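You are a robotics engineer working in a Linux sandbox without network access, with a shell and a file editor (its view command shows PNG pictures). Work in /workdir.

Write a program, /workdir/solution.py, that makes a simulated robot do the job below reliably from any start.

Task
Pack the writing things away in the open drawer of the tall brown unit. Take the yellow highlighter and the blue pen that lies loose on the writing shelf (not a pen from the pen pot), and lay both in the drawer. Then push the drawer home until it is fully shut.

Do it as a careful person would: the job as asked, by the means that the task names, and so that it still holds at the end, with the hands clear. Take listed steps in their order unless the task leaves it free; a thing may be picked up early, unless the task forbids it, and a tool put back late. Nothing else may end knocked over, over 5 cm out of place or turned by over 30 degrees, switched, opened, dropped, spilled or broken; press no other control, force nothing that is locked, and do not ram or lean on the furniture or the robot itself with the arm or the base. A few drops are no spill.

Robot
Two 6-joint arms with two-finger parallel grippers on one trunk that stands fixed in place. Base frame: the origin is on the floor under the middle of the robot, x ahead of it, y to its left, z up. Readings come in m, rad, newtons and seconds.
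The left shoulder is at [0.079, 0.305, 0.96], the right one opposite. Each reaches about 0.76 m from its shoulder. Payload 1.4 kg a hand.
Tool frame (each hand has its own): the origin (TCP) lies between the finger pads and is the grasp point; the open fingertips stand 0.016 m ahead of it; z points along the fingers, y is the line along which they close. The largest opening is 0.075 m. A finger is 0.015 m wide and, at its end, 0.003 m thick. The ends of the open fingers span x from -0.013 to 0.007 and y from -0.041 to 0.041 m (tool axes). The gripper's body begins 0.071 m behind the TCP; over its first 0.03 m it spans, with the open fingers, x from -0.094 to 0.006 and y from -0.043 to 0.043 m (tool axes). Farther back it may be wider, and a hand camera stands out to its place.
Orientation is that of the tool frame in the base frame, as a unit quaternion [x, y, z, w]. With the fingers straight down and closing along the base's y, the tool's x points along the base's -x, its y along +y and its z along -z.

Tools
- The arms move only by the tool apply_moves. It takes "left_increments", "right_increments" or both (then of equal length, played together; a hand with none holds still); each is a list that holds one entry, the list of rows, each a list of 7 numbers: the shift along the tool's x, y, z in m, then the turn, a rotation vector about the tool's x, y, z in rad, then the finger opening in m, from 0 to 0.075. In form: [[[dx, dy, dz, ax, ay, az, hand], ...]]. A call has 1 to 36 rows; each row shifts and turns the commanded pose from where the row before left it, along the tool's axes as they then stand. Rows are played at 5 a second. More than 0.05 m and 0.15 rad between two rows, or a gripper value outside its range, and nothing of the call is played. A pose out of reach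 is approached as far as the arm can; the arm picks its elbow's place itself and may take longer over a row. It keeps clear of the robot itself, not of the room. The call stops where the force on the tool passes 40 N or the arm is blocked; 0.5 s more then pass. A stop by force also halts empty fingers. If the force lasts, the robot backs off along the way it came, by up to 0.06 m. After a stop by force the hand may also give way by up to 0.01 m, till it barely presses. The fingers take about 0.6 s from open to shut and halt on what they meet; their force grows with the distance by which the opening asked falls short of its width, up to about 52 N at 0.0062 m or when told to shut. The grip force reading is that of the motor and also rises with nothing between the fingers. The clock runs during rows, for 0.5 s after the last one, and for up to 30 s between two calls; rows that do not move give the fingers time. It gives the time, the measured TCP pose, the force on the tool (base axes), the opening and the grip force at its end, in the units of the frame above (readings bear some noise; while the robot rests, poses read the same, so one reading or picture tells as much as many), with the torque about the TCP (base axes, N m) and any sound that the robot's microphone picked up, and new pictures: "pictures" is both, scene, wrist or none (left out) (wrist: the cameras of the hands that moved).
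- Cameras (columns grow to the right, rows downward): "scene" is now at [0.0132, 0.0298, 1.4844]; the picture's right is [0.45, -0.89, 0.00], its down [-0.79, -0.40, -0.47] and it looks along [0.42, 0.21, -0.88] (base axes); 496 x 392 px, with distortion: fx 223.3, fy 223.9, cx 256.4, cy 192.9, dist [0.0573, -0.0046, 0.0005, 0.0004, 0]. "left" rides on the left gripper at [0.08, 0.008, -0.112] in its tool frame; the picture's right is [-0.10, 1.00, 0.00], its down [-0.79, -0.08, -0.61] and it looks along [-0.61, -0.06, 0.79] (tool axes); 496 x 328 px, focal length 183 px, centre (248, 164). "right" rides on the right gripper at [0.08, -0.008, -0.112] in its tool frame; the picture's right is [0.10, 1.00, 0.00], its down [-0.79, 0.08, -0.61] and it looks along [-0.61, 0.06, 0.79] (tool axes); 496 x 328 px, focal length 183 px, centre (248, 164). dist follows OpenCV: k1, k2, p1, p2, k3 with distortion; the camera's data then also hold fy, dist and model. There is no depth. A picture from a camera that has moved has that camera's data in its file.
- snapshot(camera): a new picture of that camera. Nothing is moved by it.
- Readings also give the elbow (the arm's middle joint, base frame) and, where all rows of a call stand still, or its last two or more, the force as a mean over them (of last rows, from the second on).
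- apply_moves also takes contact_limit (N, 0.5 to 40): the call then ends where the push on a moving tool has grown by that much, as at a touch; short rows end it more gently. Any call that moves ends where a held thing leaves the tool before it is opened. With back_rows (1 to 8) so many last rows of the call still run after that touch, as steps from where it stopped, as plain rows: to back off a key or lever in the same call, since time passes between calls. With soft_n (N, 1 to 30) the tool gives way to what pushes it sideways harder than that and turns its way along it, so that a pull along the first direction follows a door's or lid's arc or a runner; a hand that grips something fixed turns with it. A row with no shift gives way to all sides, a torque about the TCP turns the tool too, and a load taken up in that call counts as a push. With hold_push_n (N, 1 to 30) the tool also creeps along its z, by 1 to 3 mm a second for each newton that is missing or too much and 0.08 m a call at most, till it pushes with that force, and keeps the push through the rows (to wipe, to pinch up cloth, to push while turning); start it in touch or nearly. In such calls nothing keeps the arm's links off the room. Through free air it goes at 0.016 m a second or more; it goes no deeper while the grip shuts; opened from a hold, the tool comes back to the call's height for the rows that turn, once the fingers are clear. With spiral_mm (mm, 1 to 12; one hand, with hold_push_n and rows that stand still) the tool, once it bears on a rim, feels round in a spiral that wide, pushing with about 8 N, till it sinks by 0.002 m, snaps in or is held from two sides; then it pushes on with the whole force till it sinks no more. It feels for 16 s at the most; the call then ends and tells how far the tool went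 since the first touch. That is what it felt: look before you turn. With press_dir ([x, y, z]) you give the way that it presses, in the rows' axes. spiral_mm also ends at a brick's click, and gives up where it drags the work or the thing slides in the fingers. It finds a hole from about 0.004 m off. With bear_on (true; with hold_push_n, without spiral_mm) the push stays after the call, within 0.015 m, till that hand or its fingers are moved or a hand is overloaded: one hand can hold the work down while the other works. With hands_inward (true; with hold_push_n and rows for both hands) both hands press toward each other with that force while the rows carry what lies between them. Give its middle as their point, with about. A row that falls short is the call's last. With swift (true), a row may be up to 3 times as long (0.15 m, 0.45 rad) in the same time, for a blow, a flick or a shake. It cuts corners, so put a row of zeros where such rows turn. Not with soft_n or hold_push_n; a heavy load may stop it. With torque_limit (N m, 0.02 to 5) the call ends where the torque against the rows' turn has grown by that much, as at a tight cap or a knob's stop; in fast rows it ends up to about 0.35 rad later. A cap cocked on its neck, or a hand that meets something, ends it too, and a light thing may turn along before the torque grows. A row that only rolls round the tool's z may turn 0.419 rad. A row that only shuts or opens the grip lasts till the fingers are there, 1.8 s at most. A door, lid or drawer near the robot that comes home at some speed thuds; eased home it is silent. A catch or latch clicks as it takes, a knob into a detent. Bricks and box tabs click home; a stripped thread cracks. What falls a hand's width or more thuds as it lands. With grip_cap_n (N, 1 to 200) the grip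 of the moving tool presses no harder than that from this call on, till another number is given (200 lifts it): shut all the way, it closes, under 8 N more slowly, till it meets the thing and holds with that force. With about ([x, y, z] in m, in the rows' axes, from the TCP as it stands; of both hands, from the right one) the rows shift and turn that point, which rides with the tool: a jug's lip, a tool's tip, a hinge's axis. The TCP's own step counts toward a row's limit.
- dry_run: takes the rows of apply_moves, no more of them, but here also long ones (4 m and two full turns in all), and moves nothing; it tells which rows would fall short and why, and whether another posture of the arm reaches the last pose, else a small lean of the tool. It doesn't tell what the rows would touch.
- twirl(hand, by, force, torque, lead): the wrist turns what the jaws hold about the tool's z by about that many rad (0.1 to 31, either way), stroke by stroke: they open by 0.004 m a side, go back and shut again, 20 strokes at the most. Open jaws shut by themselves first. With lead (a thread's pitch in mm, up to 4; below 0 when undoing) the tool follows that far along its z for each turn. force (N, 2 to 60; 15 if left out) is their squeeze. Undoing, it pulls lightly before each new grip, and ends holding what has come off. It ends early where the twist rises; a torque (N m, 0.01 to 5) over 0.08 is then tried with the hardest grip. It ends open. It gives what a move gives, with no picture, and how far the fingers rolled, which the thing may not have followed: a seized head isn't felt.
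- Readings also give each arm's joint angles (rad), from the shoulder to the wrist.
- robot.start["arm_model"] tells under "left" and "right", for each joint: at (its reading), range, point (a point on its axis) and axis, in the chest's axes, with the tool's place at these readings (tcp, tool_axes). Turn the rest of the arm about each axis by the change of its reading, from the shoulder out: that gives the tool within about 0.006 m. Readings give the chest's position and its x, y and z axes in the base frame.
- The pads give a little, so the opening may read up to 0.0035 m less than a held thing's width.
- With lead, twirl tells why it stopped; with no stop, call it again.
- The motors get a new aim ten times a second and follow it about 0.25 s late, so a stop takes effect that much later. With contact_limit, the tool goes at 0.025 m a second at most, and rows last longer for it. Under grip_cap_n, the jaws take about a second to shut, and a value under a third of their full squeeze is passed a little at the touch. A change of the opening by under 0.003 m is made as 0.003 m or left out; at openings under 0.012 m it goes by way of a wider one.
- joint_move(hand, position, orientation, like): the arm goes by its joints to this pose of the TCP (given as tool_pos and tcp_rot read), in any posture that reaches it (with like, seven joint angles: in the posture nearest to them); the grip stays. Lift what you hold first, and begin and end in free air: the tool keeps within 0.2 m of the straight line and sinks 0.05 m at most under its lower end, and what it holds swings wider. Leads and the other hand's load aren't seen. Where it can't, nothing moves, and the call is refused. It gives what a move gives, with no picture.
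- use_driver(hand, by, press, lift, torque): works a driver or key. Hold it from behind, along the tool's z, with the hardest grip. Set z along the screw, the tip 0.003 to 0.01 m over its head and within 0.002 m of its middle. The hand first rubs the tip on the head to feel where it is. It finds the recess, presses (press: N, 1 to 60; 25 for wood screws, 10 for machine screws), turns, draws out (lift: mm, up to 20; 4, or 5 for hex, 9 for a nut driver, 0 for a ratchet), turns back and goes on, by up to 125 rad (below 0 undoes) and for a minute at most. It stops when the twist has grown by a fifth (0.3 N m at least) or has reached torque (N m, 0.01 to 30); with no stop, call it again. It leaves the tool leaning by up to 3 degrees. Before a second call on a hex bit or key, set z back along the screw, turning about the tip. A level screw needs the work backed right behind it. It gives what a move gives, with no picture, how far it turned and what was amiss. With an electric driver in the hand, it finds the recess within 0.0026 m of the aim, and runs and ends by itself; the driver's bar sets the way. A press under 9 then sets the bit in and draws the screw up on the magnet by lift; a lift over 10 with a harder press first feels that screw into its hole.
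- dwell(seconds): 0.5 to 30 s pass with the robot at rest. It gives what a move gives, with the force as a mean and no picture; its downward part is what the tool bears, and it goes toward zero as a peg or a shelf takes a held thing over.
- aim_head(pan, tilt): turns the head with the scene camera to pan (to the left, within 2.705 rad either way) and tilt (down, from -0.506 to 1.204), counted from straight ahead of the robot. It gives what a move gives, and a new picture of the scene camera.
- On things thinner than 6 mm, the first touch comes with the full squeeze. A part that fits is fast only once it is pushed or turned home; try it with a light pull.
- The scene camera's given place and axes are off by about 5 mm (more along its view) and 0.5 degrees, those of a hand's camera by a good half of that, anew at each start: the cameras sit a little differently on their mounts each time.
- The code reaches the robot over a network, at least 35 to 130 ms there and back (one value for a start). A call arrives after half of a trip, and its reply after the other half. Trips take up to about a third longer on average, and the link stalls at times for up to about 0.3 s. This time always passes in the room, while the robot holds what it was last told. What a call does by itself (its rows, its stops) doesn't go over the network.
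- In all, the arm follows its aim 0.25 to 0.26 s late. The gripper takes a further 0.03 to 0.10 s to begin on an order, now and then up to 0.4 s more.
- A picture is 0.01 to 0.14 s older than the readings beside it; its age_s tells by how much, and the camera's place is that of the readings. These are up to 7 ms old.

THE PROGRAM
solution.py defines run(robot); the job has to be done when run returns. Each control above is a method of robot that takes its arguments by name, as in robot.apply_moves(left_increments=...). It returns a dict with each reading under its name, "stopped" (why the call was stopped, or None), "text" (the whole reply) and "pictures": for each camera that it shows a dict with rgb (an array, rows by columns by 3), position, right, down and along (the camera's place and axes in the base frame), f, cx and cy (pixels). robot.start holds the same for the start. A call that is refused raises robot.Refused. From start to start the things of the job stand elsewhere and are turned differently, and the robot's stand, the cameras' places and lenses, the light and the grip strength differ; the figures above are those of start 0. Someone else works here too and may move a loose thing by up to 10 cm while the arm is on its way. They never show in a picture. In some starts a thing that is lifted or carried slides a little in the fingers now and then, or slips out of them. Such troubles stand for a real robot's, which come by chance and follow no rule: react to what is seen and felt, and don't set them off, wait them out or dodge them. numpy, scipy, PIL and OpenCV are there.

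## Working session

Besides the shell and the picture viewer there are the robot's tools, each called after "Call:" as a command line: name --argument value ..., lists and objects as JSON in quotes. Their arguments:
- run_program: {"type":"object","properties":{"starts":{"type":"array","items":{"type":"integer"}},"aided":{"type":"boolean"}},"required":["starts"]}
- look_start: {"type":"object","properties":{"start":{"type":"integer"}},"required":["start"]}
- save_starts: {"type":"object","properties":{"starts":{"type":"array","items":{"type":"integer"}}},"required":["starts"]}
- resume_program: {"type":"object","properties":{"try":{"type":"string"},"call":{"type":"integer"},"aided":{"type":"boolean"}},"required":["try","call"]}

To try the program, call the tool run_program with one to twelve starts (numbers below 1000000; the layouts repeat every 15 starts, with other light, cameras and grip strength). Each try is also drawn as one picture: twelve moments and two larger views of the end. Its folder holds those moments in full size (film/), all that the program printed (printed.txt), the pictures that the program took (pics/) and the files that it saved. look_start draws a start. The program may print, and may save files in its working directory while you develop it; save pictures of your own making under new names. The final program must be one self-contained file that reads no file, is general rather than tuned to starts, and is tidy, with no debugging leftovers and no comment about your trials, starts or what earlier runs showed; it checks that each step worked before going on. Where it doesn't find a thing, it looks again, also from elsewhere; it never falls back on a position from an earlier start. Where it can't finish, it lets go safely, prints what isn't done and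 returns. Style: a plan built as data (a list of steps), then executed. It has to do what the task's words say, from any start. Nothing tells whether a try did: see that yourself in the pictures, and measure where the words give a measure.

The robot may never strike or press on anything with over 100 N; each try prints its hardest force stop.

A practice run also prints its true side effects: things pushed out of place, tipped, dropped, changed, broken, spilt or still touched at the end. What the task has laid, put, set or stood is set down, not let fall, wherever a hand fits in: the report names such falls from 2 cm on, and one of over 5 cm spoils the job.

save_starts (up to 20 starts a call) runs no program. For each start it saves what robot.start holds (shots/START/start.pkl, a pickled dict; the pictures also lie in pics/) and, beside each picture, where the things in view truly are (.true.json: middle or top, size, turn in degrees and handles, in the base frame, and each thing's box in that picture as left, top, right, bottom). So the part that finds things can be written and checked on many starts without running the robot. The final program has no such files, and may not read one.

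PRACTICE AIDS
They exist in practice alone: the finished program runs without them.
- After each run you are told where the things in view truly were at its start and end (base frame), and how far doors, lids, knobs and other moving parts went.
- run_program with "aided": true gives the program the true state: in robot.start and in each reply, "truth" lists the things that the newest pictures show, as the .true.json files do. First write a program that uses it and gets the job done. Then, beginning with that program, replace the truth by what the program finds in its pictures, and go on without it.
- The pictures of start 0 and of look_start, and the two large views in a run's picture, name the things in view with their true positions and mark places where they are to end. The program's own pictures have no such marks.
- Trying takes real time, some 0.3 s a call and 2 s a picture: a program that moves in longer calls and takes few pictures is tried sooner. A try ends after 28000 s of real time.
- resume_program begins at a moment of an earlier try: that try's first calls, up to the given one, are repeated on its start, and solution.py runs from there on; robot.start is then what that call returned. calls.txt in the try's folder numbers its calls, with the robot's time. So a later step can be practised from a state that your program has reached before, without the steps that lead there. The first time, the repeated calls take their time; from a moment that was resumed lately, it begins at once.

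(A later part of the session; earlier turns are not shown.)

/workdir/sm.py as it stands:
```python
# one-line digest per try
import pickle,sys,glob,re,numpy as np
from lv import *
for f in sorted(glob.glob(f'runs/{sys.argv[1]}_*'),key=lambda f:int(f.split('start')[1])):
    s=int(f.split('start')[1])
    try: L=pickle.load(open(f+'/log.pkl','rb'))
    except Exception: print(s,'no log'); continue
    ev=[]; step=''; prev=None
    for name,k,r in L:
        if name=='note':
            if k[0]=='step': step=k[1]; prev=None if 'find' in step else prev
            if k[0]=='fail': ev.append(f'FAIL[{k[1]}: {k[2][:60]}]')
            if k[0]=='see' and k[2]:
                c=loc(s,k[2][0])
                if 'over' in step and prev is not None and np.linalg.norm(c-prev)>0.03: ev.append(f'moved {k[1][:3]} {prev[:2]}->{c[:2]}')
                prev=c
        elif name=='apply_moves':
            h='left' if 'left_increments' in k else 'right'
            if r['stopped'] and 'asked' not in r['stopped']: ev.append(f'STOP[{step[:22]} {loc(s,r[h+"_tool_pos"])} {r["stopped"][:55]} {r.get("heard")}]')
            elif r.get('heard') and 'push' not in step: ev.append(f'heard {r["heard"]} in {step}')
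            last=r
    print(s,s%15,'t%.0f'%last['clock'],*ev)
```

Call:
run_program --starts '[20,34,49,38,35,42,43,31,32,37]'

```text
start 20: the program ran to its end; ended at 199 s after 105 calls; force stops 0; side effects: none; picture: runs/016_start20/film.png
truly, at the start (base frame, m): pen middle [0.279, 0.467, 0.725], turned -38.0 degrees; desk unit drawer1 top [0.638, 0.103, 0.733], turned -45.0 degrees; highlighter middle [0.46, 0.445, 0.751], turned 45.0 degrees; desk unit bottom drawer middle [0.598, 0.063, 0.756], slid to 0.2 (shut 0.0, open 0.3); envelope middle [0.475, 0.08, 0.735], turned -47.0 degrees; stoneware mug middle [0.375, 0.55, 0.787], turned -30.0 degrees; envelope middle [0.518, 0.476, 0.741], turned 136.0 degrees; envelope middle [0.519, 0.478, 0.742], turned 142.0 degrees; booklet middle [0.516, 0.479, 0.737], turned 136.0 degrees; booklet middle [0.509, 0.48, 0.729], turned 132.0 degrees; envelope middle [0.516, 0.469, 0.725], turned 139.0 degrees; envelope middle [0.518, 0.478, 0.732], turned 142.0 degrees; booklet middle [0.512, 0.484, 0.722], turned 135.0 degrees; envelope middle [0.574, 0.177, 0.733], turned -44.0 degrees; envelope middle [0.608, -0.056, 0.734], turned -44.0 degrees; faceted glass middle [0.297, 0.658, 0.782], turned 45.0 degrees
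truly, at the end (base frame, m): pen middle [0.694, 0.206, 0.741], turned -43.0 degrees; highlighter middle [0.674, 0.264, 0.741], turned -48.0 degrees; desk unit bottom drawer middle [0.739, 0.205, 0.756], slid to -0.0 (shut 0.0, open 0.3); faceted glass middle [0.297, 0.658, 0.782], turned 45.0 degrees; stoneware mug middle [0.375, 0.55, 0.787], turned -30.0 degrees; booklet middle [0.203, 0.796, 0.786], turned -38.0 degrees; booklet middle [0.204, 0.798, 0.782], turned -38.0 degrees; letter middle [0.205, 0.813, 0.789], its own corners [[0.044, 0.729, 0.789], [0.231, 0.633, 0.789], [0.366, 0.898, 0.786], [0.179, 0.993, 0.785]], 100% lying open; booklet middle [0.195, 0.809, 0.763], turned -44.0 degrees; pencil middle [0.414, 0.694, 0.809], turned 106.0 degrees; pen middle [0.379, 0.733, 0.795], turned -17.0 degrees; marker pen middle [0.393, 0.714, 0.791], turned 152.0 degrees; booklet middle [0.195, 0.815, 0.727], turned -47.0 degrees; letter tray middle [0.198, 0.813, 0.747], turned -45.0 degrees; pencil middle [0.398, 0.756, 0.809], turned -75.0 degrees; pen pot middle [0.406, 0.725, 0.769], turned 45.0 degrees
truly, parts that move: desk unit bottom drawer slides from 0 (shut) to 300 (open) mm: 200 at the start, -0 to 200.3 on the way, -0 at the end; desk unit second drawer slides from 0 (shut) to 300 (open) mm: 0 at the start, 0 to 0 on the way, 0 at the end; desk unit top drawer slides from 0 (shut) to 300 (open) mm: 0 at the start, 0 to 0 on the way, 0 at the end
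Could not pick up the highlighter: the fingers did not keep hold of the highlighter.
Done: the highlighter and the pen lie in the drawer, and it is shut.

start 34: the program ran to its end; ended at 179 s after 87 calls; force stops 0; side effects: none; picture: runs/016_start34/film.png
truly, at the start (base frame, m): pen middle [0.216, 0.401, 0.725], turned -37.0 degrees; desk unit drawer1 top [0.567, 0.032, 0.733], turned -45.0 degrees; highlighter middle [0.389, 0.375, 0.751], turned 45.0 degrees; desk unit bottom drawer middle [0.527, -0.008, 0.756], slid to 0.2 (shut 0.0, open 0.3); envelope middle [0.404, 0.01, 0.735], turned -47.0 degrees; envelope middle [0.503, 0.107, 0.733], turned -44.0 degrees; stoneware mug middle [0.304, 0.479, 0.787], turned -30.0 degrees; envelope middle [0.537, -0.127, 0.734], turned -44.0 degrees; envelope middle [0.448, 0.405, 0.741], turned 136.0 degrees; envelope middle [0.448, 0.407, 0.742], turned 142.0 degrees; envelope middle [0.54, -0.124, 0.733], turned -47.0 degrees; booklet middle [0.446, 0.408, 0.737], turned 136.0 degrees; booklet middle [0.439, 0.409, 0.729], turned 132.0 degrees; envelope middle [0.448, 0.407, 0.732], turned 142.0 degrees; envelope middle [0.445, 0.398, 0.725], turned 139.0 degrees; booklet middle [0.442, 0.413, 0.722], turned 135.0 degrees
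truly, at the end (base frame, m): pen middle [0.602, 0.147, 0.741], turned -44.0 degrees; highlighter middle [0.626, 0.217, 0.742], turned -41.0 degrees; desk unit bottom drawer middle [0.669, 0.134, 0.756], slid to -0.0 (shut 0.0, open 0.3); faceted glass middle [0.226, 0.587, 0.782], turned 45.0 degrees; stoneware mug middle [0.304, 0.479, 0.787], turned -30.0 degrees; booklet middle [0.132, 0.726, 0.786], turned -38.0 degrees; booklet middle [0.133, 0.728, 0.782], turned -38.0 degrees; letter middle [0.135, 0.742, 0.789], its own corners [[-0.026, 0.658, 0.789], [0.161, 0.562, 0.789], [0.295, 0.827, 0.786], [0.109, 0.922, 0.785]], 100% lying open; pen middle [0.308, 0.662, 0.795], turned -17.0 degrees; pencil middle [0.344, 0.623, 0.809], turned 106.0 degrees; booklet middle [0.124, 0.744, 0.774], turned -45.0 degrees; booklet middle [0.124, 0.738, 0.763], turned -44.0 degrees; marker pen middle [0.322, 0.644, 0.791], turned 152.0 degrees; pencil middle [0.327, 0.685, 0.809], turned -75.0 degrees; booklet middle [0.126, 0.739, 0.745], turned -44.0 degrees; magazine middle [0.12, 0.738, 0.736], turned -44.0 degrees
truly, parts that move: desk unit bottom drawer slides from 0 (shut) to 300 (open) mm: 200 at the start, -0 to 200.2 on the way, -0 at the end; desk unit top drawer slides from 0 (shut) to 300 (open) mm: 0 at the start, 0 to 0 on the way, 0 at the end; desk unit second drawer slides from 0 (shut) to 300 (open) mm: 0 at the start, 0 to 0 on the way, 0 at the end
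Done: the highlighter and the pen lie in the drawer, and it is shut.

start 49: the program ran to its end; ended at 201 s after 105 calls; force stops 0; side effects: none; picture: runs/016_start49/film.png
truly, at the start (base frame, m): pen middle [0.216, 0.401, 0.725], turned -37.0 degrees; desk unit drawer1 top [0.567, 0.032, 0.733], turned -45.0 degrees; highlighter middle [0.389, 0.375, 0.751], turned 45.0 degrees; desk unit bottom drawer middle [0.527, -0.008, 0.756], slid to 0.2 (shut 0.0, open 0.3); envelope middle [0.404, 0.01, 0.735], turned -47.0 degrees; crumpled wrapper middle [0.572, 0.052, 1.151], turned -45.0 degrees; envelope middle [0.537, -0.127, 0.734], turned -44.0 degrees; envelope middle [0.54, -0.124, 0.733], turned -47.0 degrees; envelope middle [0.503, 0.107, 0.733], turned -44.0 degrees; stoneware mug middle [0.304, 0.479, 0.787], turned -30.0 degrees; envelope middle [0.448, 0.405, 0.741], turned 136.0 degrees; envelope middle [0.448, 0.407, 0.742], turned 142.0 degrees; booklet middle [0.446, 0.408, 0.737], turned 136.0 degrees; envelope middle [0.445, 0.398, 0.725], turned 139.0 degrees; booklet middle [0.439, 0.409, 0.729], turned 132.0 degrees; envelope middle [0.448, 0.407, 0.732], turned 142.0 degrees
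truly, at the end (base frame, m): pen middle [0.597, 0.158, 0.741], turned -44.0 degrees; highlighter middle [0.607, 0.196, 0.741], turned -50.0 degrees; desk unit bottom drawer middle [0.669, 0.134, 0.756], slid to 0.0 (shut 0.0, open 0.3); faceted glass middle [0.226, 0.587, 0.782], turned 45.0 degrees; stoneware mug middle [0.304, 0.479, 0.787], turned -30.0 degrees; booklet middle [0.132, 0.726, 0.786], turned -38.0 degrees; booklet middle [0.133, 0.728, 0.782], turned -38.0 degrees; letter middle [0.135, 0.742, 0.789], its own corners [[-0.026, 0.658, 0.789], [0.161, 0.562, 0.789], [0.295, 0.827, 0.786], [0.109, 0.922, 0.785]], 100% lying open; pen middle [0.308, 0.662, 0.795], turned -17.0 degrees; pencil middle [0.344, 0.623, 0.809], turned 106.0 degrees; booklet middle [0.124, 0.744, 0.774], turned -45.0 degrees; booklet middle [0.124, 0.738, 0.763], turned -44.0 degrees; marker pen middle [0.322, 0.644, 0.791], turned 152.0 degrees; booklet middle [0.126, 0.739, 0.745], turned -44.0 degrees; pencil middle [0.327, 0.685, 0.809], turned -75.0 degrees; magazine middle [0.12, 0.738, 0.736], turned -44.0 degrees
truly, parts that move: desk unit bottom drawer slides from 0 (shut) to 300 (open) mm: 200 at the start, 0 to 200.3 on the way, 0 at the end; desk unit second drawer slides from 0 (shut) to 300 (open) mm: 0 at the start, 0 to 0 on the way, 0 at the end; desk unit top drawer slides from 0 (shut) to 300 (open) mm: 0 at the start, 0 to 0 on the way, 0 at the end
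Could not pick up the highlighter: the fingers did not keep hold of the highlighter.
Done: the highlighter and the pen lie in the drawer, and it is shut.

start 38: the program ran to its end; ended at 177 s after 85 calls; force stops 0; side effects: none; picture: runs/016_start38/film.png
truly, at the start (base frame, m): pen middle [0.13, 0.487, 0.725], turned 141.0 degrees; desk unit drawer1 top [0.532, 0.068, 0.733], turned -45.0 degrees; highlighter middle [0.354, 0.41, 0.751], turned 45.0 degrees; desk unit bottom drawer middle [0.492, 0.028, 0.756], slid to 0.2 (shut 0.0, open 0.3); envelope middle [0.369, 0.045, 0.735], turned -47.0 degrees; faceted glass middle [0.191, 0.622, 0.782], turned 45.0 degrees; stoneware mug middle [0.269, 0.515, 0.787], turned -30.0 degrees; envelope middle [0.467, 0.142, 0.733], turned -44.0 degrees; pencil middle [0.308, 0.659, 0.809], turned 106.0 degrees; booklet middle [0.097, 0.761, 0.786], turned -38.0 degrees; envelope middle [0.502, -0.092, 0.734], turned -44.0 degrees; pen middle [0.273, 0.697, 0.795], turned -17.0 degrees; envelope middle [0.504, -0.089, 0.733], turned -47.0 degrees; booklet middle [0.098, 0.763, 0.782], turned -38.0 degrees; marker pen middle [0.287, 0.679, 0.791], turned 152.0 degrees; letter middle [0.099, 0.778, 0.789], its own corners [[-0.062, 0.693, 0.789], [0.125, 0.598, 0.789], [0.26, 0.862, 0.786], [0.073, 0.958, 0.785]], 100% lying open
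truly, at the end (base frame, m): pen middle [0.573, 0.168, 0.741], turned -49.0 degrees; highlighter middle [0.622, 0.283, 0.742], turned -41.0 degrees; desk unit bottom drawer middle [0.633, 0.169, 0.756], slid to 0.0 (shut 0.0, open 0.3); faceted glass middle [0.191, 0.622, 0.782], turned 45.0 degrees; stoneware mug middle [0.269, 0.515, 0.787], turned -30.0 degrees; pencil middle [0.308, 0.659, 0.809], turned 106.0 degrees; pen middle [0.273, 0.697, 0.795], turned -17.0 degrees; booklet middle [0.097, 0.761, 0.786], turned -38.0 degrees; marker pen middle [0.287, 0.679, 0.791], turned 152.0 degrees; booklet middle [0.098, 0.763, 0.782], turned -38.0 degrees; letter middle [0.099, 0.778, 0.789], its own corners [[-0.062, 0.693, 0.789], [0.125, 0.598, 0.789], [0.26, 0.862, 0.786], [0.073, 0.958, 0.785]], 100% lying open; pencil middle [0.292, 0.72, 0.809], turned -75.0 degrees; booklet middle [0.089, 0.78, 0.774], turned -45.0 degrees; booklet middle [0.089, 0.773, 0.763], turned -44.0 degrees; pen middle [0.328, 0.683, 0.795], turned 164.0 degrees; pen pot middle [0.3, 0.689, 0.769], turned 45.0 degrees
truly, parts that move: desk unit bottom drawer slides from 0 (shut) to 300 (open) mm: 200 at the start, -0 to 200.3 on the way, 0 at the end; desk unit second drawer slides from 0 (shut) to 300 (open) mm: 0 at the start, 0 to 0 on the way, 0 at the end; desk unit top drawer slides from 0 (shut) to 300 (open) mm: 0 at the start, 0 to 0 on the way, 0 at the end
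Done: the highlighter and the pen lie in the drawer, and it is shut.

start 35: the program ran to its end; ended at 217 s after 108 calls; force stops 0; side effects: none; picture: runs/016_start35/film.png
truly, at the start (base frame, m): pen middle [0.279, 0.467, 0.725], turned -38.0 degrees; desk unit drawer1 top [0.638, 0.103, 0.733], turned -45.0 degrees; highlighter middle [0.46, 0.445, 0.751], turned 45.0 degrees; desk unit bottom drawer middle [0.598, 0.063, 0.756], slid to 0.2 (shut 0.0, open 0.3); envelope middle [0.475, 0.08, 0.735], turned -47.0 degrees; stoneware mug middle [0.375, 0.55, 0.787], turned -30.0 degrees; envelope middle [0.518, 0.476, 0.741], turned 136.0 degrees; envelope middle [0.519, 0.478, 0.742], turned 142.0 degrees; envelope middle [0.574, 0.177, 0.733], turned -44.0 degrees; booklet middle [0.516, 0.479, 0.737], turned 136.0 degrees; booklet middle [0.509, 0.48, 0.729], turned 132.0 degrees; envelope middle [0.516, 0.469, 0.725], turned 139.0 degrees; envelope middle [0.518, 0.478, 0.732], turned 142.0 degrees; booklet middle [0.512, 0.484, 0.722], turned 135.0 degrees; envelope middle [0.608, -0.056, 0.734], turned -44.0 degrees; envelope middle [0.61, -0.054, 0.733], turned -47.0 degrees
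truly, at the end (base frame, m): pen middle [0.69, 0.206, 0.741], turned -44.0 degrees; highlighter middle [0.683, 0.298, 0.742], turned -44.0 degrees; desk unit bottom drawer middle [0.739, 0.205, 0.756], slid to 0.0 (shut 0.0, open 0.3); faceted glass middle [0.297, 0.658, 0.782], turned 45.0 degrees; stoneware mug middle [0.375, 0.55, 0.787], turned -30.0 degrees; booklet middle [0.203, 0.796, 0.786], turned -38.0 degrees; booklet middle [0.204, 0.798, 0.782], turned -38.0 degrees; letter middle [0.205, 0.813, 0.789], its own corners [[0.044, 0.729, 0.789], [0.231, 0.633, 0.789], [0.366, 0.898, 0.786], [0.179, 0.993, 0.785]], 100% lying open; pencil middle [0.414, 0.694, 0.809], turned 106.0 degrees; pen middle [0.379, 0.733, 0.795], turned -17.0 degrees; marker pen middle [0.393, 0.714, 0.791], turned 152.0 degrees; letter tray middle [0.198, 0.813, 0.747], turned -45.0 degrees; pencil middle [0.398, 0.756, 0.809], turned -75.0 degrees; pen pot middle [0.406, 0.725, 0.769], turned 45.0 degrees; pen middle [0.427, 0.744, 0.795], turned -134.0 degrees
truly, parts that move: desk unit bottom drawer slides from 0 (shut) to 300 (open) mm: 200 at the start, 0 to 200.3 on the way, 0 at the end; desk unit second drawer slides from 0 (shut) to 300 (open) mm: 0 at the start, 0 to 0 on the way, 0 at the end; desk unit top drawer slides from 0 (shut) to 300 (open) mm: 0 at the start, 0 to 0 on the way, 0 at the end
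Could not pick up the highlighter: the fingers did not keep hold of the highlighter.
Done: the highlighter and the pen lie in the drawer, and it is shut.

start 42: the program ran to its end; ended at 265 s after 117 calls; force stops 0; side effects: none; picture: runs/016_start42/film.png
truly, at the start (base frame, m): pen middle [0.32, 0.526, 0.725], turned -37.0 degrees; desk unit drawer1 top [0.673, 0.138, 0.733], turned -45.0 degrees; highlighter middle [0.495, 0.481, 0.751], turned 45.0 degrees; desk unit bottom drawer middle [0.633, 0.099, 0.756], slid to 0.2 (shut 0.0, open 0.3); envelope middle [0.51, 0.116, 0.735], turned -47.0 degrees; stoneware mug middle [0.411, 0.586, 0.787], turned -30.0 degrees; envelope middle [0.644, -0.021, 0.734], turned -44.0 degrees; envelope middle [0.646, -0.018, 0.733], turned -47.0 degrees; faceted glass middle [0.332, 0.693, 0.782], turned 45.0 degrees; envelope middle [0.554, 0.511, 0.741], turned 136.0 degrees; envelope middle [0.554, 0.513, 0.742], turned 142.0 degrees; envelope middle [0.609, 0.213, 0.733], turned -44.0 degrees; booklet middle [0.552, 0.514, 0.737], turned 136.0 degrees; booklet middle [0.545, 0.515, 0.729], turned 132.0 degrees; envelope middle [0.551, 0.504, 0.725], turned 139.0 degrees; envelope middle [0.554, 0.513, 0.732], turned 142.0 degrees
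truly, at the end (base frame, m): pen middle [0.678, 0.268, 0.74], turned 129.0 degrees; highlighter middle [0.712, 0.299, 0.741], turned -49.0 degrees; desk unit bottom drawer middle [0.775, 0.24, 0.756], slid to 0.0 (shut 0.0, open 0.3); faceted glass middle [0.332, 0.693, 0.782], turned 45.0 degrees; stoneware mug middle [0.411, 0.586, 0.787], turned -30.0 degrees; booklet middle [0.239, 0.832, 0.786], turned -38.0 degrees; booklet middle [0.239, 0.834, 0.782], turned -38.0 degrees; letter middle [0.241, 0.848, 0.789], its own corners [[0.08, 0.764, 0.789], [0.267, 0.669, 0.789], [0.401, 0.933, 0.786], [0.215, 1.028, 0.785]], 100% lying open; booklet middle [0.23, 0.85, 0.727], turned -47.0 degrees; pen middle [0.414, 0.768, 0.795], turned -17.0 degrees; pencil middle [0.45, 0.729, 0.809], turned 106.0 degrees; letter tray middle [0.234, 0.848, 0.747], turned -45.0 degrees; marker pen middle [0.428, 0.75, 0.791], turned 152.0 degrees
truly, parts that move: desk unit bottom drawer slides from 0 (shut) to 300 (open) mm: 200 at the start, 0 to 200.2 on the way, 0 at the end; desk unit second drawer slides from 0 (shut) to 300 (open) mm: 0 at the start, 0 to 0 on the way, 0 at the end; desk unit top drawer slides from 0 (shut) to 300 (open) mm: 0 at the start, 0 to 0 on the way, 0 at the end
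Could not carry the pen to the drawer: the pen is no longer in the fingers.
Done: the highlighter and the pen lie in the drawer, and it is shut.

start 43: the program ran to its end; ended at 170 s after 84 calls; force stops 0; side effects: none; picture: runs/016_start43/film.png
truly, at the start (base frame, m): pen middle [0.238, 0.584, 0.725], turned -48.0 degrees; desk unit drawer1 top [0.602, 0.209, 0.733], turned -45.0 degrees; highlighter middle [0.424, 0.551, 0.751], turned 45.0 degrees; desk unit bottom drawer middle [0.563, 0.169, 0.756], slid to 0.2 (shut 0.0, open 0.3); envelope middle [0.439, 0.186, 0.735], turned -47.0 degrees; envelope middle [0.573, 0.05, 0.734], turned -44.0 degrees; crumpled wrapper middle [0.607, 0.229, 1.151], turned -45.0 degrees; envelope middle [0.538, 0.283, 0.733], turned -44.0 degrees; desk unit top drawer middle [0.704, 0.31, 1.01], slid to 0.0 (shut 0.0, open 0.3); stoneware mug middle [0.34, 0.656, 0.787], turned -30.0 degrees; envelope middle [0.483, 0.582, 0.741], turned 136.0 degrees; envelope middle [0.484, 0.584, 0.742], turned 142.0 degrees
truly, at the end (base frame, m): pen middle [0.679, 0.252, 0.74], turned -47.0 degrees; highlighter middle [0.717, 0.343, 0.742], turned -48.0 degrees; desk unit bottom drawer middle [0.704, 0.311, 0.756], slid to 0.0 (shut 0.0, open 0.3); stoneware mug middle [0.34, 0.656, 0.787], turned -30.0 degrees; faceted glass middle [0.262, 0.764, 0.782], turned 45.0 degrees; pencil middle [0.379, 0.8, 0.809], turned 106.0 degrees; booklet middle [0.168, 0.902, 0.786], turned -38.0 degrees; booklet middle [0.169, 0.904, 0.782], turned -38.0 degrees; marker pen middle [0.357, 0.821, 0.791], turned 152.0 degrees; pen middle [0.344, 0.839, 0.795], turned -17.0 degrees; letter middle [0.17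, 0.919, 0.789], its own corners [[0.009, 0.835, 0.789], [0.196, 0.739, 0.789], [0.331, 1.004, 0.786], [0.144, 1.099, 0.785]], 100% lying open; booklet middle [0.474, 0.586, 0.729], turned 132.0 degrees; envelope middle [0.483, 0.582, 0.741], turned 136.0 degrees; envelope middle [0.484, 0.584, 0.742], turned 142.0 degrees; booklet middle [0.481, 0.585, 0.737], turned 136.0 degrees; grey coat middle [0.474, -0.5, 0.631], its own corners [[0.393, -1.114, 0.46], [1.039, -0.445, 0.538], [0.56, 0.054, 0.495], [-0.119, -0.595, 0.421]], 72% lying open
truly, parts that move: desk unit bottom drawer slides from 0 (shut) to 300 (open) mm: 200 at the start, 0 to 200 on the way, 0 at the end; desk unit top drawer slides from 0 (shut) to 300 (open) mm: 0 at the start, 0 to 0 on the way, 0 at the end; desk unit second drawer slides from 0 (shut) to 300 (open) mm: 0 at the start, 0 to 0 on the way, 0 at the end
Done: the highlighter and the pen lie in the drawer, and it is shut.

start 31: the program ran to its end; ended at 183 s after 88 calls; force stops 0; side effects: none; picture: runs/016_start31/film.png
truly, at the start (base frame, m): pen middle [0.216, 0.479, 0.725], turned 147.0 degrees; desk unit drawer1 top [0.602, 0.068, 0.733], turned -45.0 degrees; highlighter middle [0.424, 0.41, 0.751], turned 45.0 degrees; desk unit bottom drawer middle [0.563, 0.028, 0.756], slid to 0.2 (shut 0.0, open 0.3); envelope middle [0.439, 0.045, 0.735], turned -47.0 degrees; stoneware mug middle [0.34, 0.515, 0.787], turned -30.0 degrees; envelope middle [0.538, 0.142, 0.733], turned -44.0 degrees; envelope middle [0.573, -0.092, 0.734], turned -44.0 degrees; envelope middle [0.575, -0.089, 0.733], turned -47.0 degrees; envelope middle [0.483, 0.44, 0.741], turned 136.0 degrees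; envelope middle [0.483, 0.443, 0.742], turned 142.0 degrees; booklet middle [0.481, 0.443, 0.737], turned 136.0 degrees; booklet middle [0.474, 0.444, 0.729], turned 132.0 degrees; envelope middle [0.483, 0.442, 0.732], turned 142.0 degrees; envelope middle [0.48, 0.433, 0.725], turned 139.0 degrees; booklet middle [0.477, 0.449, 0.722], turned 135.0 degrees
truly, at the end (base frame, m): pen middle [0.615, 0.192, 0.741], turned -45.0 degrees; highlighter middle [0.65, 0.275, 0.742], turned -43.0 degrees; desk unit bottom drawer middle [0.704, 0.169, 0.756], slid to 0.0 (shut 0.0, open 0.3); faceted glass middle [0.262, 0.622, 0.782], turned 45.0 degrees; stoneware mug middle [0.34, 0.515, 0.787], turned -30.0 degrees; booklet middle [0.168, 0.761, 0.786], turned -38.0 degrees; booklet middle [0.169, 0.763, 0.782], turned -38.0 degrees; letter middle [0.17, 0.778, 0.789], its own corners [[0.009, 0.693, 0.789], [0.196, 0.598, 0.789], [0.331, 0.862, 0.786], [0.144, 0.958, 0.785]], 100% lying open; booklet middle [0.159, 0.773, 0.763], turned -44.0 degrees; pencil middle [0.379, 0.659, 0.809], turned 106.0 degrees; pen middle [0.344, 0.697, 0.795], turned -17.0 degrees; marker pen middle [0.357, 0.679, 0.791], turned 152.0 degrees; booklet middle [0.161, 0.774, 0.745], turned -44.0 degrees; magazine middle [0.155, 0.774, 0.736], turned -44.0 degrees; pencil middle [0.362, 0.72, 0.809], turned -75.0 degrees; booklet middle [0.159, 0.779, 0.727], turned -47.0 degrees
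truly, parts that move: desk unit bottom drawer slides from 0 (shut) to 300 (open) mm: 200 at the start, -0 to 200.2 on the way, 0 at the end; desk unit second drawer slides from 0 (shut) to 300 (open) mm: 0 at the start, 0 to 0 on the way, 0 at the end; desk unit top drawer slides from 0 (shut) to 300 (open) mm: 0 at the start, 0 to 0 on the way, 0 at the end
Done: the highlighter and the pen lie in the drawer, and it is shut.

start 32: the program ran to its end; ended at 170 s after 92 calls; force stops 0; side effects: none; picture: runs/016_start32/film.png
truly, at the start (base frame, m): pen middle [0.255, 0.435, 0.725], turned 137.0 degrees; desk unit drawer1 top [0.602, 0.068, 0.733], turned -45.0 degrees; highlighter middle [0.424, 0.41, 0.751], turned 45.0 degrees; desk unit bottom drawer middle [0.563, 0.028, 0.756], slid to 0.2 (shut 0.0, open 0.3); envelope middle [0.439, 0.045, 0.735], turned -47.0 degrees; envelope middle [0.573, -0.092, 0.734], turned -44.0 degrees; crumpled wrapper middle [0.607, 0.087, 1.151], turned -45.0 degrees; envelope middle [0.575, -0.089, 0.733], turned -47.0 degrees; envelope middle [0.538, 0.142, 0.733], turned -44.0 degrees; stoneware mug middle [0.34, 0.515, 0.787], turned -30.0 degrees; envelope middle [0.483, 0.44, 0.741], turned 136.0 degrees; envelope middle [0.483, 0.443, 0.742], turned 142.0 degrees; booklet middle [0.481, 0.443, 0.737], turned 136.0 degrees; envelope middle [0.48, 0.433, 0.725], turned 139.0 degrees; booklet middle [0.474, 0.444, 0.729], turned 132.0 degrees; envelope middle [0.483, 0.442, 0.732], turned 142.0 degrees
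truly, at the end (base frame, m): pen middle [0.626, 0.198, 0.74], turned 133.0 degrees; highlighter middle [0.637, 0.221, 0.742], turned -47.0 degrees; desk unit bottom drawer middle [0.704, 0.169, 0.756], slid to -0.0 (shut 0.0, open 0.3); faceted glass middle [0.262, 0.622, 0.782], turned 45.0 degrees; stoneware mug middle [0.34, 0.515, 0.787], turned -30.0 degrees; booklet middle [0.168, 0.761, 0.786], turned -38.0 degrees; booklet middle [0.169, 0.763, 0.782], turned -38.0 degrees; letter middle [0.17, 0.778, 0.789], its own corners [[0.009, 0.693, 0.789], [0.196, 0.598, 0.789], [0.331, 0.862, 0.786], [0.144, 0.958, 0.785]], 100% lying open; booklet middle [0.159, 0.773, 0.763], turned -44.0 degrees; pen middle [0.344, 0.697, 0.795], turned -17.0 degrees; pencil middle [0.379, 0.659, 0.809], turned 106.0 degrees; booklet middle [0.161, 0.774, 0.745], turned -44.0 degrees; marker pen middle [0.357, 0.679, 0.791], turned 152.0 degrees; magazine middle [0.155, 0.774, 0.736], turned -44.0 degrees; booklet middle [0.159, 0.779, 0.727], turned -47.0 degrees; pencil middle [0.362, 0.72, 0.809], turned -75.0 degrees
truly, parts that move: desk unit bottom drawer slides from 0 (shut) to 300 (open) mm: 200 at the start, 0 to 200.1 on the way, -0 at the end; desk unit top drawer slides from 0 (shut) to 300 (open) mm: 0 at the start, 0 to 0 on the way, 0 at the end; desk unit second drawer slides from 0 (shut) to 300 (open) mm: 0 at the start, 0 to 0 on the way, 0 at the end
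Done: the highlighter and the pen lie in the drawer, and it is shut.

start 37: the program ran to its end; ended at 104 s after 78 calls; force stops 0; side effects: highlighter on the floor; highlighter was dropped, not set down; highlighter was let fall 82 cm into its place; picture: runs/016_start37/film.png
truly, at the start (base frame, m): pen middle [0.178, 0.525, 0.725], turned -47.0 degrees; desk unit drawer1 top [0.567, 0.103, 0.733], turned -45.0 degrees; highlighter middle [0.389, 0.445, 0.751], turned 45.0 degrees; desk unit bottom drawer middle [0.527, 0.063, 0.756], slid to 0.2 (shut 0.0, open 0.3); faceted glass middle [0.226, 0.658, 0.782], turned 45.0 degrees; pen middle [0.308, 0.733, 0.795], turned -17.0 degrees; stoneware mug middle [0.304, 0.55, 0.787], turned -30.0 degrees; pencil middle [0.344, 0.694, 0.809], turned 106.0 degrees; marker pen middle [0.322, 0.715, 0.791], turned 152.0 degrees; booklet middle [0.132, 0.796, 0.786], turned -38.0 degrees; booklet middle [0.133, 0.798, 0.782], turned -38.0 degrees; letter middle [0.135, 0.813, 0.789], its own corners [[-0.026, 0.729, 0.789], [0.161, 0.633, 0.789], [0.295, 0.898, 0.786], [0.109, 0.993, 0.785]], 100% lying open; pen middle [0.363, 0.718, 0.795], turned 164.0 degrees; pen middle [0.356, 0.744, 0.795], turned -134.0 degrees; pen pot middle [0.335, 0.725, 0.769], turned 45.0 degrees; envelope middle [0.404, 0.08, 0.735], turned -47.0 degrees
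truly, at the end (base frame, m): pen middle [0.178, 0.525, 0.725], turned -47.0 degrees; desk unit drawer1 top [0.567, 0.103, 0.733], turned -45.0 degrees; desk unit bottom drawer middle [0.527, 0.063, 0.756], slid to 0.2 (shut 0.0, open 0.3); faceted glass middle [0.226, 0.658, 0.782], turned 45.0 degrees; stoneware mug middle [0.304, 0.55, 0.787], turned -30.0 degrees; booklet middle [0.132, 0.796, 0.786], turned -38.0 degrees; booklet middle [0.133, 0.798, 0.782], turned -38.0 degrees; letter middle [0.135, 0.813, 0.789], its own corners [[-0.026, 0.729, 0.789], [0.161, 0.633, 0.789], [0.295, 0.898, 0.786], [0.109, 0.993, 0.785]], 100% lying open; pencil middle [0.344, 0.694, 0.809], turned 106.0 degrees; pen middle [0.308, 0.733, 0.795], turned -17.0 degrees; booklet middle [0.124, 0.815, 0.774], turned -45.0 degrees; booklet middle [0.124, 0.809, 0.763], turned -44.0 degrees; marker pen middle [0.322, 0.715, 0.791], turned 152.0 degrees; magazine middle [0.124, 0.811, 0.754], turned -47.0 degrees; booklet middle [0.126, 0.809, 0.745], turned -44.0 degrees; pencil middle [0.327, 0.756, 0.809], turned -75.0 degrees
truly, parts that move: desk unit bottom drawer slides from 0 (shut) to 300 (open) mm: 200 at the start, 200 to 200 on the way, 200 at the end
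Could not carry the highlighter to the drawer: the left arm did not arrive (stopped in row 5 (left hand): the held thing left the tool; the commanded pose is now the measured one).
Could not bring the hand over the highlighter: the highlighter is not where it was seen.
Could not bring the hand over the highlighter: the highlighter is not where it was seen.
Could not bring the hand over the highlighter: the highlighter is not where it was seen.
Could not bring the hand over the highlighter: the highlighter is not where it was seen.
Not done: bring the hand over the highlighter; pick up the highlighter; carry the highlighter to the drawer; lay the highlighter in the drawer; see the highlighter in the drawer; find the pen; bring the hand over the pen; pick up the pen; carry the pen to the drawer; lay the pen in the drawer; see the pen in the drawer; take the left hand away; push the drawer home; take the right hand away; see that the drawer is shut.
```

```bash
cd /workdir && python3 sm.py 016; python3 lv.py 016_start37 'pick up|carry|find|bring' 90
```

```text
20 5 t197 STOP[pick up the highlighte [0.154 0.374 0.815] stopped in row 7 (left hand): the held thing left the t None] FAIL[pick up the highlighter: the fingers did not keep hold of the highlighter]
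31 1 t182 moved pen [0.033 0.559]->[0.066 0.554]
32 2 t169 moved pen [0.041 0.496]->[0.044 0.447]
34 4 t178 moved pen [0.023 0.509]->[0.048 0.536]
35 5 t216 STOP[pick up the highlighte [0.155 0.367 0.818] stopped in row 7 (left hand): the held thing left the t None] FAIL[pick up the highlighter: the fingers did not keep hold of the highlighter]
37 7 t104 STOP[carry the highlighter  [-0.056  0.374  0.854] stopped in row 5 (left hand): the held thing left the t thud] FAIL[carry the highlighter to the drawer: the left arm did not arrive (stopped in row 5 (left hand): t] FAIL[bring the hand over the highlighter: the highlighter is not where it was seen] FAIL[bring the hand over the highlighter: the highlighter is not where it was seen] FAIL[bring the hand over the highlighter: the highlighter is not where it was seen] FAIL[bring the hand over the highlighter: the highlighter is not where it was seen]
38 8 t176
42 12 t264 FAIL[carry the pen to the drawer: the pen is no longer in the fingers]
43 13 t169
49 4 t200 STOP[pick up the highlighte [0.15  0.373 0.821] stopped in row 7 (left hand): the held thing left the t None] FAIL[pick up the highlighter: the fingers did not keep hold of the highlighter]
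== find the highlighter
8 l t11 rows 2 [-0.014  0.625  0.96 ] head 50 lean -0 pitch -0 w 0.0374 F [0.4, 2.1, 0.5]   
   see highlighter [0.151 0.383 0.738] ang 45 L 0.107 W 0.020 c 0.35
== bring the hand over the highlighter
11 l t17 rows 12 [0.145 0.383 0.886] head 46 lean -0 pitch 10 w 0.0374 F [-4.8, -1.3, -0.6]   
   see highlighter [0.142 0.367 0.738] ang 45 L 0.117 W 0.017 c 0.50
14 l t20 rows 6 [0.141 0.366 0.831] head 45 lean -1 pitch 11 w 0.0374 F [-0.9, 0.9, 1.7]   
   see highlighter [0.146 0.367 0.738] ang 45 L 0.119 W 0.017 c 0.51
17 l t22 rows 5 [0.141 0.366 0.784] head 45 lean 0 pitch 10 w 0.0374 F [-2.3, 0.3, 1.9]   
   see highlighter [0.151 0.365 0.738] ang 45 L 0.121 W 0.017 c 0.50
== pick up the highlighter
20 l t24 rows 2 [0.14  0.367 0.777] head 46 lean 0 pitch 9 w 0.0374 F [-3.5, -1.7, 2.0]   
21 l t27 rows 17 [0.146 0.365 0.758] head 45 lean -0 pitch 10 w 0.0374 F [-1.9, -1.1, 0.6] 7 stopped in row 11 (left hand): touch; the  
22 l t30 rows 11 [0.144 0.366 0.758] head 46 lean 1 pitch 10 w 0.0374 F [5.6, 2.9, -1.5] 14 stopped in row 9 (left hand): touch; the c 
   see highlighter [0.145 0.366 0.75 ] ang 45 L 0.112 W 0.016 c 0.44
24 l t30 rows 1 [0.143 0.367 0.758] head 46 lean 1 pitch 9 w 0.0374 F [-0.6, -1.1, -0.7]   
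25 l t32 rows 4 [0.143 0.367 0.758] head 46 lean 1 pitch 9 w 0.0156 F [-0.6, 0.8, -0.3]   
26 l t34 rows 7 [0.141 0.367 0.822] head 46 lean 1 pitch 9 w 0.0156 F [2.5, 1.5, -3.1]   
== carry the highlighter to the drawer
28 l t39 rows 15 [0.064 0.396 0.831] head 1 lean 1 pitch 10 w 0.0156 F [1.5, 1.6, -0.2]   
30 l t43 rows 15 [-0.056  0.374  0.854] head -29 lean 10 pitch 18 w 0.0000 F [1.8, 1.8, -0.2]  stopped in row 5 (left hand): the held thing left the tool; the commanded pose is now the  thud
   ('fail', 'carry the highlighter to the drawer', 'the left arm did not arrive (stopped in row 5 (left hand): the held thing left the tool; the commanded pose is now the measured one)')
== find the highlighter
32 l t47 rows 14 [-0.015  0.624  0.958] head 50 lean 0 pitch 0 w 0.0378 F [-1.4, -4.0, -3.2]   
   see highlighter 
   see highlighter 
   see highlighter 
   see highlighter 
36 l t52 rows 8 [0.019 0.436 0.932] head 46 lean -0 pitch 10 w 0.0378 F [2.5, 2.2, 0.7]   
   see highlighter 
   see highlighter 
   see highlighter [0.251 0.603 0.738] ang 52 L 0.101 W 0.026 c 0.14
== bring the hand over the highlighter
40 l t58 rows 10 [0.181 0.602 0.905] head 49 lean 10 pitch 16 w 0.0378 F [-2.2, -3.9, -1.0]   
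   see highlighter 
   ('fail', 'bring the hand over the highlighter', 'the highlighter is not where it was seen')
== find the highlighter
43 l t61 rows 8 [-0.009  0.625  0.957] head 50 lean 1 pitch 0 w 0.0378 F [3.2, 2.1, 0.9]   
   see highlighter 
   see highlighter 
   see highlighter 
   see highlighter 
47 l t66 rows 8 [0.014 0.436 0.934] head 45 lean -1 pitch 10 w 0.0378 F [1.3, 1.5, 1.5]   
   see highlighter 
   see highlighter 
   see highlighter [0.251 0.603 0.738] ang 51 L 0.101 W 0.025 c 0.15
== bring the hand over the highlighter
51 l t72 rows 10 [0.18  0.601 0.902] head 49 lean 10 pitch 16 w 0.0378 F [-2.3, -5.0, -1.8]   
   see highlighter 
   ('fail', 'bring the hand over the highlighter', 'the highlighter is not where it was seen')
== find the highlighter
54 l t74 rows 8 [-0.006  0.626  0.959] head 50 lean 1 pitch 0 w 0.0378 F [2.2, 2.5, 0.6]   
   see highlighter 
   see highlighter 
   see highlighter 
   see highlighter 
58 l t80 rows 8 [0.011 0.435 0.932] head 45 lean -1 pitch 9 w 0.0378 F [2.1, 1.7, 1.6]   
   see highlighter 
   see highlighter 
   see highlighter [0.253 0.602 0.738] ang 47 L 0.100 W 0.026 c 0.14
== bring the hand over the highlighter
62 l t86 rows 10 [0.181 0.603 0.901] head 44 lean 13 pitch 16 w 0.0378 F [-2.8, -4.5, -1.2]   
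   see highlighter 
   ('fail', 'bring the hand over the highlighter', 'the highlighter is not where it was seen')
== find the highlighter
65 l t88 rows 8 [-0.008  0.627  0.962] head 51 lean 0 pitch 1 w 0.0378 F [1.4, 3.0, 0.7]   
   see highlighter 
   see highlighter 
   see highlighter 
   see highlighter 
69 l t93 rows 8 [0.011 0.431 0.929] head 45 lean -0 pitch 9 w 0.0378 F [1.8, 1.7, 1.2]   
   see highlighter 
   see highlighter 
   see highlighter [0.252 0.594 0.738] ang 42 L 0.103 W 0.033 c 0.12
== bring the hand over the highlighter
73 l t99 rows 10 [0.183 0.603 0.904] head 40 lean 13 pitch 17 w 0.0378 F [-1.9, -2.6, -1.1]   
   see highlighter 
   ('fail', 'bring the hand over the highlighter', 'the highlighter is not where it was seen')
76 l t102 rows 8 [-0.007  0.629  0.96 ] head 50 lean 1 pitch 0 w 0.0378 F [0.7, -0.7, -1.0]   
78 r t104 rows 3 [-0.579 -0.138  0.999] head -30 lean -0 pitch 0 w 0.0324 F [-1.6, 0.9, -1.8]   
```

View /workdir/runs/016_start37/film.png

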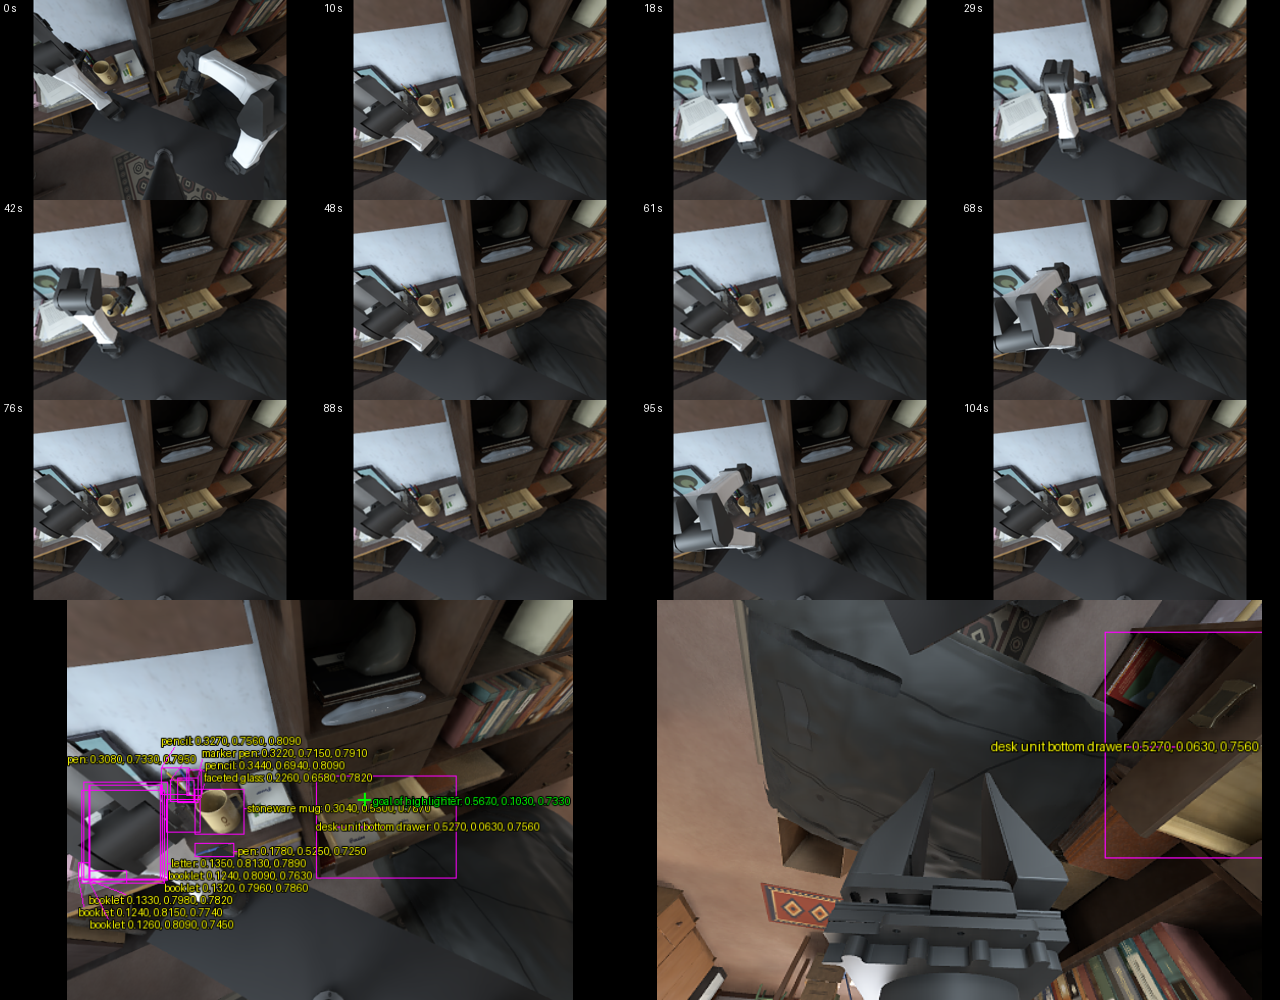

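```bash
cd /workdir && python3 lv.py 016_start42 'pen' 70; cat lv.py | head -40
```

```text
== find the pen
41 l t72 rows 23 [-0.116  0.678  0.959] head 50 lean -0 pitch -1 w 0.0319 F [0.1, -3.4, -1.8]   
   see pen [0.035 0.546 0.738] ang 141 L 0.078 W 0.014 c 0.24
== bring the hand over the pen
44 l t79 rows 15 [0.035 0.551 0.89 ] head -39 lean 6 pitch 10 w 0.0319 F [-3.1, -1.5, 0.8]   
   see pen [0.052 0.545 0.738] ang 148 L 0.082 W 0.008 c 0.43
47 l t82 rows 6 [0.04  0.547 0.825] head -32 lean 11 pitch 20 w 0.0319 F [1.2, 0.9, 1.5]   
   see pen [0.049 0.55  0.738] ang 327 L 0.083 W 0.007 c 0.42
50 l t86 rows 6 [0.043 0.553 0.782] head -33 lean 11 pitch 20 w 0.0319 F [-1.6, -1.9, 1.7]   
   see pen [0.048 0.555 0.738] ang 327 L 0.084 W 0.007 c 0.44
== pick up the pen
53 l t90 rows 9 [0.039 0.591 0.78 ] head -33 lean 12 pitch 20 w 0.0319 F [-1.1, -3.9, 1.3]   
54 l t94 rows 18 [0.044 0.592 0.745] head -33 lean 13 pitch 20 w 0.0315 F [0.5, 1.5, 0.6] 7 stopped in row 15 (left hand): touch; the  
55 l t96 rows 7 [0.042 0.591 0.745] head -33 lean 12 pitch 20 w 0.0315 F [-0.2, -0.2, -1.8] 14 stopped in row 7 (left hand): touch; the c 
   see pen [0.05  0.562 0.738] ang 328 L 0.089 W 0.008 c 0.35
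57 l t97 rows 1 [0.042 0.592 0.745] head -33 lean 12 pitch 20 w 0.0319 F [0.4, 0.3, -1.8]   
58 l t99 rows 4 [0.042 0.592 0.745] head -33 lean 12 pitch 20 w 0.0087 F [1.0, 1.6, 0.9]   
59 l t101 rows 8 [0.038 0.591 0.821] head -33 lean 11 pitch 20 w 0.0087 F [0.5, 0.1, -3.4]   
== carry the pen to the drawer
61 l t110 rows 14 [0.073 0.406 0.832] head -37 lean 1 pitch 19 w 0.0087 F [-4.1, -1.5, -0.7]   
63 l t116 rows 16 [-0.108  0.042  0.881] head -46 lean 3 pitch 21 w 0.0087 F [-10.2, 4.8, -1.9]   
   see pen 
   ('fail', 'carry the pen to the drawer', 'the pen is no longer in the fingers')
== find the pen
66 l t126 rows 21 [0.036 0.589 0.787] head -33 lean 12 pitch 19 w 0.0087 F [-0.9, -2.2, 0.8]   
67 l t130 rows 20 [0.042 0.591 0.744] head -33 lean 13 pitch 19 w 0.0087 F [0.2, 0.1, 1.0] 10 stopped in row 20 (left hand): touch; the  
68 l t132 rows 6 [0.041 0.591 0.744] head -32 lean 13 pitch 19 w 0.0087 F [-2.0, -3.4, 2.3] 18 stopped in row 6 (left hand): touch; the c 
69 l t134 rows 4 [0.044 0.591 0.745] head -33 lean 14 pitch 19 w 0.0315 F [-1.4, -2.5, 1.1]   
70 l t136 rows 5 [0.038 0.59  0.787] head -32 lean 12 pitch 19 w 0.0315 F [0.5, 0.3, -3.3]   
72 l t139 rows 14 [-0.112  0.675  0.96 ] head 49 lean -1 pitch 0 w 0.0315 F [0.0, 0.4, -2.2]   
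   see pen [0.035 0.546 0.738] ang 143 L 0.081 W 0.015 c 0.17
== bring the hand over the pen
75 l t145 rows 14 [0.037 0.555 0.892] head -36 lean 10 pitch 9 w 0.0315 F [0.2, 0.4, 1.9]   
   see pen [0.053 0.543 0.738] ang 146 L 0.083 W 0.007 c 0.39
78 l t148 rows 6 [0.039 0.547 0.825] head -34 lean 10 pitch 20 w 0.0315 F [0.6, -1.0, 1.7]   
   see pen [0.05  0.55  0.738] ang 147 L 0.084 W 0.007 c 0.40
81 l t152 rows 7 [0.043 0.552 0.782] head -34 lean 12 pitch 21 w 0.0315 F [-2.6, -3.9, 3.0]   
   see pen [0.075 0.564 0.738] ang 149 L 0.083 W 0.008 c 0.48
== pick up the pen
84 l t163 rows 36 [-0.024  0.565  0.789] head 28 lean -4 pitch 11 w 0.0315 F [1.7, 2.7, -1.4]   
85 l t171 rows 36 [-0.006  0.575  0.787] head 94 lean -3 pitch 9 w 0.0315 F [-1.1, -1.2, 0.7]   
86 l t178 rows 32 [0.067 0.591 0.781] head 149 lean -12 pitch 10 w 0.0315 F [-1.8, -0.9, 1.0]   
87 l t182 rows 18 [0.072 0.592 0.746] head 150 lean -12 pitch 10 w 0.0315 F [0.6, 1.9, -0.1] 7 stopped in row 16 (left hand): touch; the  
88 l t184 rows 7 [0.069 0.591 0.745] head 150 lean -12 pitch 10 w 0.0315 F [-0.5, 0.5, -0.2] 14 stopped in row 7 (left hand): touch; the c 
   see pen [0.084 0.559 0.737] ang 328 L 0.075 W 0.010 c 0.53
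90 l t185 rows 1 [0.069 0.591 0.745] head 150 lean -12 pitch 10 w 0.0315 F [0.5, 1.5, -1.0]   
91 l t186 rows 4 [0.071 0.591 0.749] head 150 lean -13 pitch 10 w 0.0087 F [-0.1, 0.1, 1.0]   
92 l t189 rows 8 [0.067 0.59  0.817] head 150 lean -11 pitch 10 w 0.0087 F [-0.2, 0.2, -1.8]   
== carry the pen to the drawer
94 l t199 rows 31 [0.069 0.392 0.832] head 53 lean -0 pitch 11 w 0.0087 F [-4.0, -1.2, 0.1]   
96 l t206 rows 17 [-0.113  0.049  0.88 ] head -46 lean 4 pitch 19 w 0.0087 F [-1.2, 0.6, 0.6]   
   see pen [-0.11   0.085  0.872] ang 135 L 0.077 W 0.007 c 0.40
   see highlighter [-0.076  0.054  0.738] ang 132 L 0.087 W 0.016 c 0.34
== lay the pen in the drawer
99 l t212 rows 15 [-0.109  0.035  0.785] head -46 lean 3 pitch 16 w 0.0087 F [-7.9, 3.2, 0.6]   
100 l t215 rows 15 [-0.108  0.036  0.757] head -46 lean 3 pitch 16 w 0.0087 F [2.7, -0.4, 5.1] 18  
101 l t217 rows 4 [-0.108  0.035  0.755] head -46 lean 3 pitch 16 w 0.0224 F [-0.7, 1.1, 3.8]   
102 l t218 rows 4 [-0.109  0.041  0.77 ] head -46 lean 2 pitch 14 w 0.0224 F [-1.8, 1.1, -1.8]   
104 l t221 rows 7 [-0.111  0.048  0.891] head -46 lean 4 pitch 20 w 0.0224 F [-7.2, 3.7, -1.2]   
== see the pen in the drawer
   see pen [-0.111  0.056  0.738] ang 135 L 0.082 W 0.008 c 0.40
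import pickle,sys,re,glob,numpy as np
from geo import toR,toB
for f in 'a_head b_vision c_space'.split(): exec(open(f'src/{f}.py').read())
np.set_printoptions(precision=3,suppress=True,linewidth=200)
def loc(s,p): return toR(s,p)-[0.224,0,0]
def things(r):
    tr=r.get('truth') or []
    return {t['name']:t for t in (tr['things'] if isinstance(tr,dict) else tr) if t['name'] in('pen','highlighter') and t.get('tilt',0)<45 or t['name']=='desk unit bottom drawer'}
def show(f,pat='',nmax=1000):
    s=int(re.search(r'start(\d+)',f)[1]); L=pickle.load(open(f+'/log.pkl','rb')); T={}; n=0; step=''; out=[]
    for name,k,r in L:
        if name=='note':
            if k[0]=='step': step=k[1]; line='== '+step
            elif k[0]=='see':
                line=f'   see {k[1]} '
                if k[2]:
                    c,a,Ln,W,co=k[2]; line+=f'{loc(s,c)} ang {a/DEG%360:.0f} L {Ln:.3f} W {W:.3f} c {co:.2f}'
                    if k[1] in T: t=T[k[1]]; line+=f' true {loc(s,t["centre"])} {t["yaw"]}'
            elif k[0]=='state':
                if 'measure' not in k[1] and 'furn' not in k[1]: continue
                line='   room '+(f'{loc(s,k[2]["origin"])} {k[2]["angle"]/DEG:.1f} gap {k[2]["gap"]:.3f} mug {None if k[2]["mug"] is None else loc(s,k[2]["mug"])}' if k[2] else 'None')
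            else: line='   '+str(k)
        else:
            if name!='start': n+=1
            T.update(things(r)); line=None
            if name=='dry_run' and 'short' in r['text']: line=f'{n} DRY '+r['text'][:150]
            if name=='apply_moves':
                h='left' if 'left_increments' in k else 'right'; R=Rotation.from_quat(r[h+'_tcp_rot']).as_matrix()
                e=Rotation.from_matrix(R@FINGERS_DOWN).as_euler('ZXY')/DEG
                line=f'{n} {h[0]} t{r["clock"]:.0f} rows {len(k[h+"_increments"][0])} {loc(s,r[h+"_tool_pos"])} head {e[0]:.0f} lean {e[1]:.0f} pitch {-e[2]:.0f} w {r[h+"_grip_width"]:.4f} F {r[h+"_ft_force"]} {k.get("contact_limit","")} {(r["stopped"] or "")[:90].replace("the force on the tool changed by as much as was asked","touch")} {r.get("heard","")}'
        if line and re.search(pat,step): out.append(line)
    print('\n'.join(out[:nmax]))
if __name__=='__main__': show(glob.glob(f'runs/{sys.argv[1]}')[0],*(sys.argv[2:3]),*map(int,sys.argv[3:4]))
```

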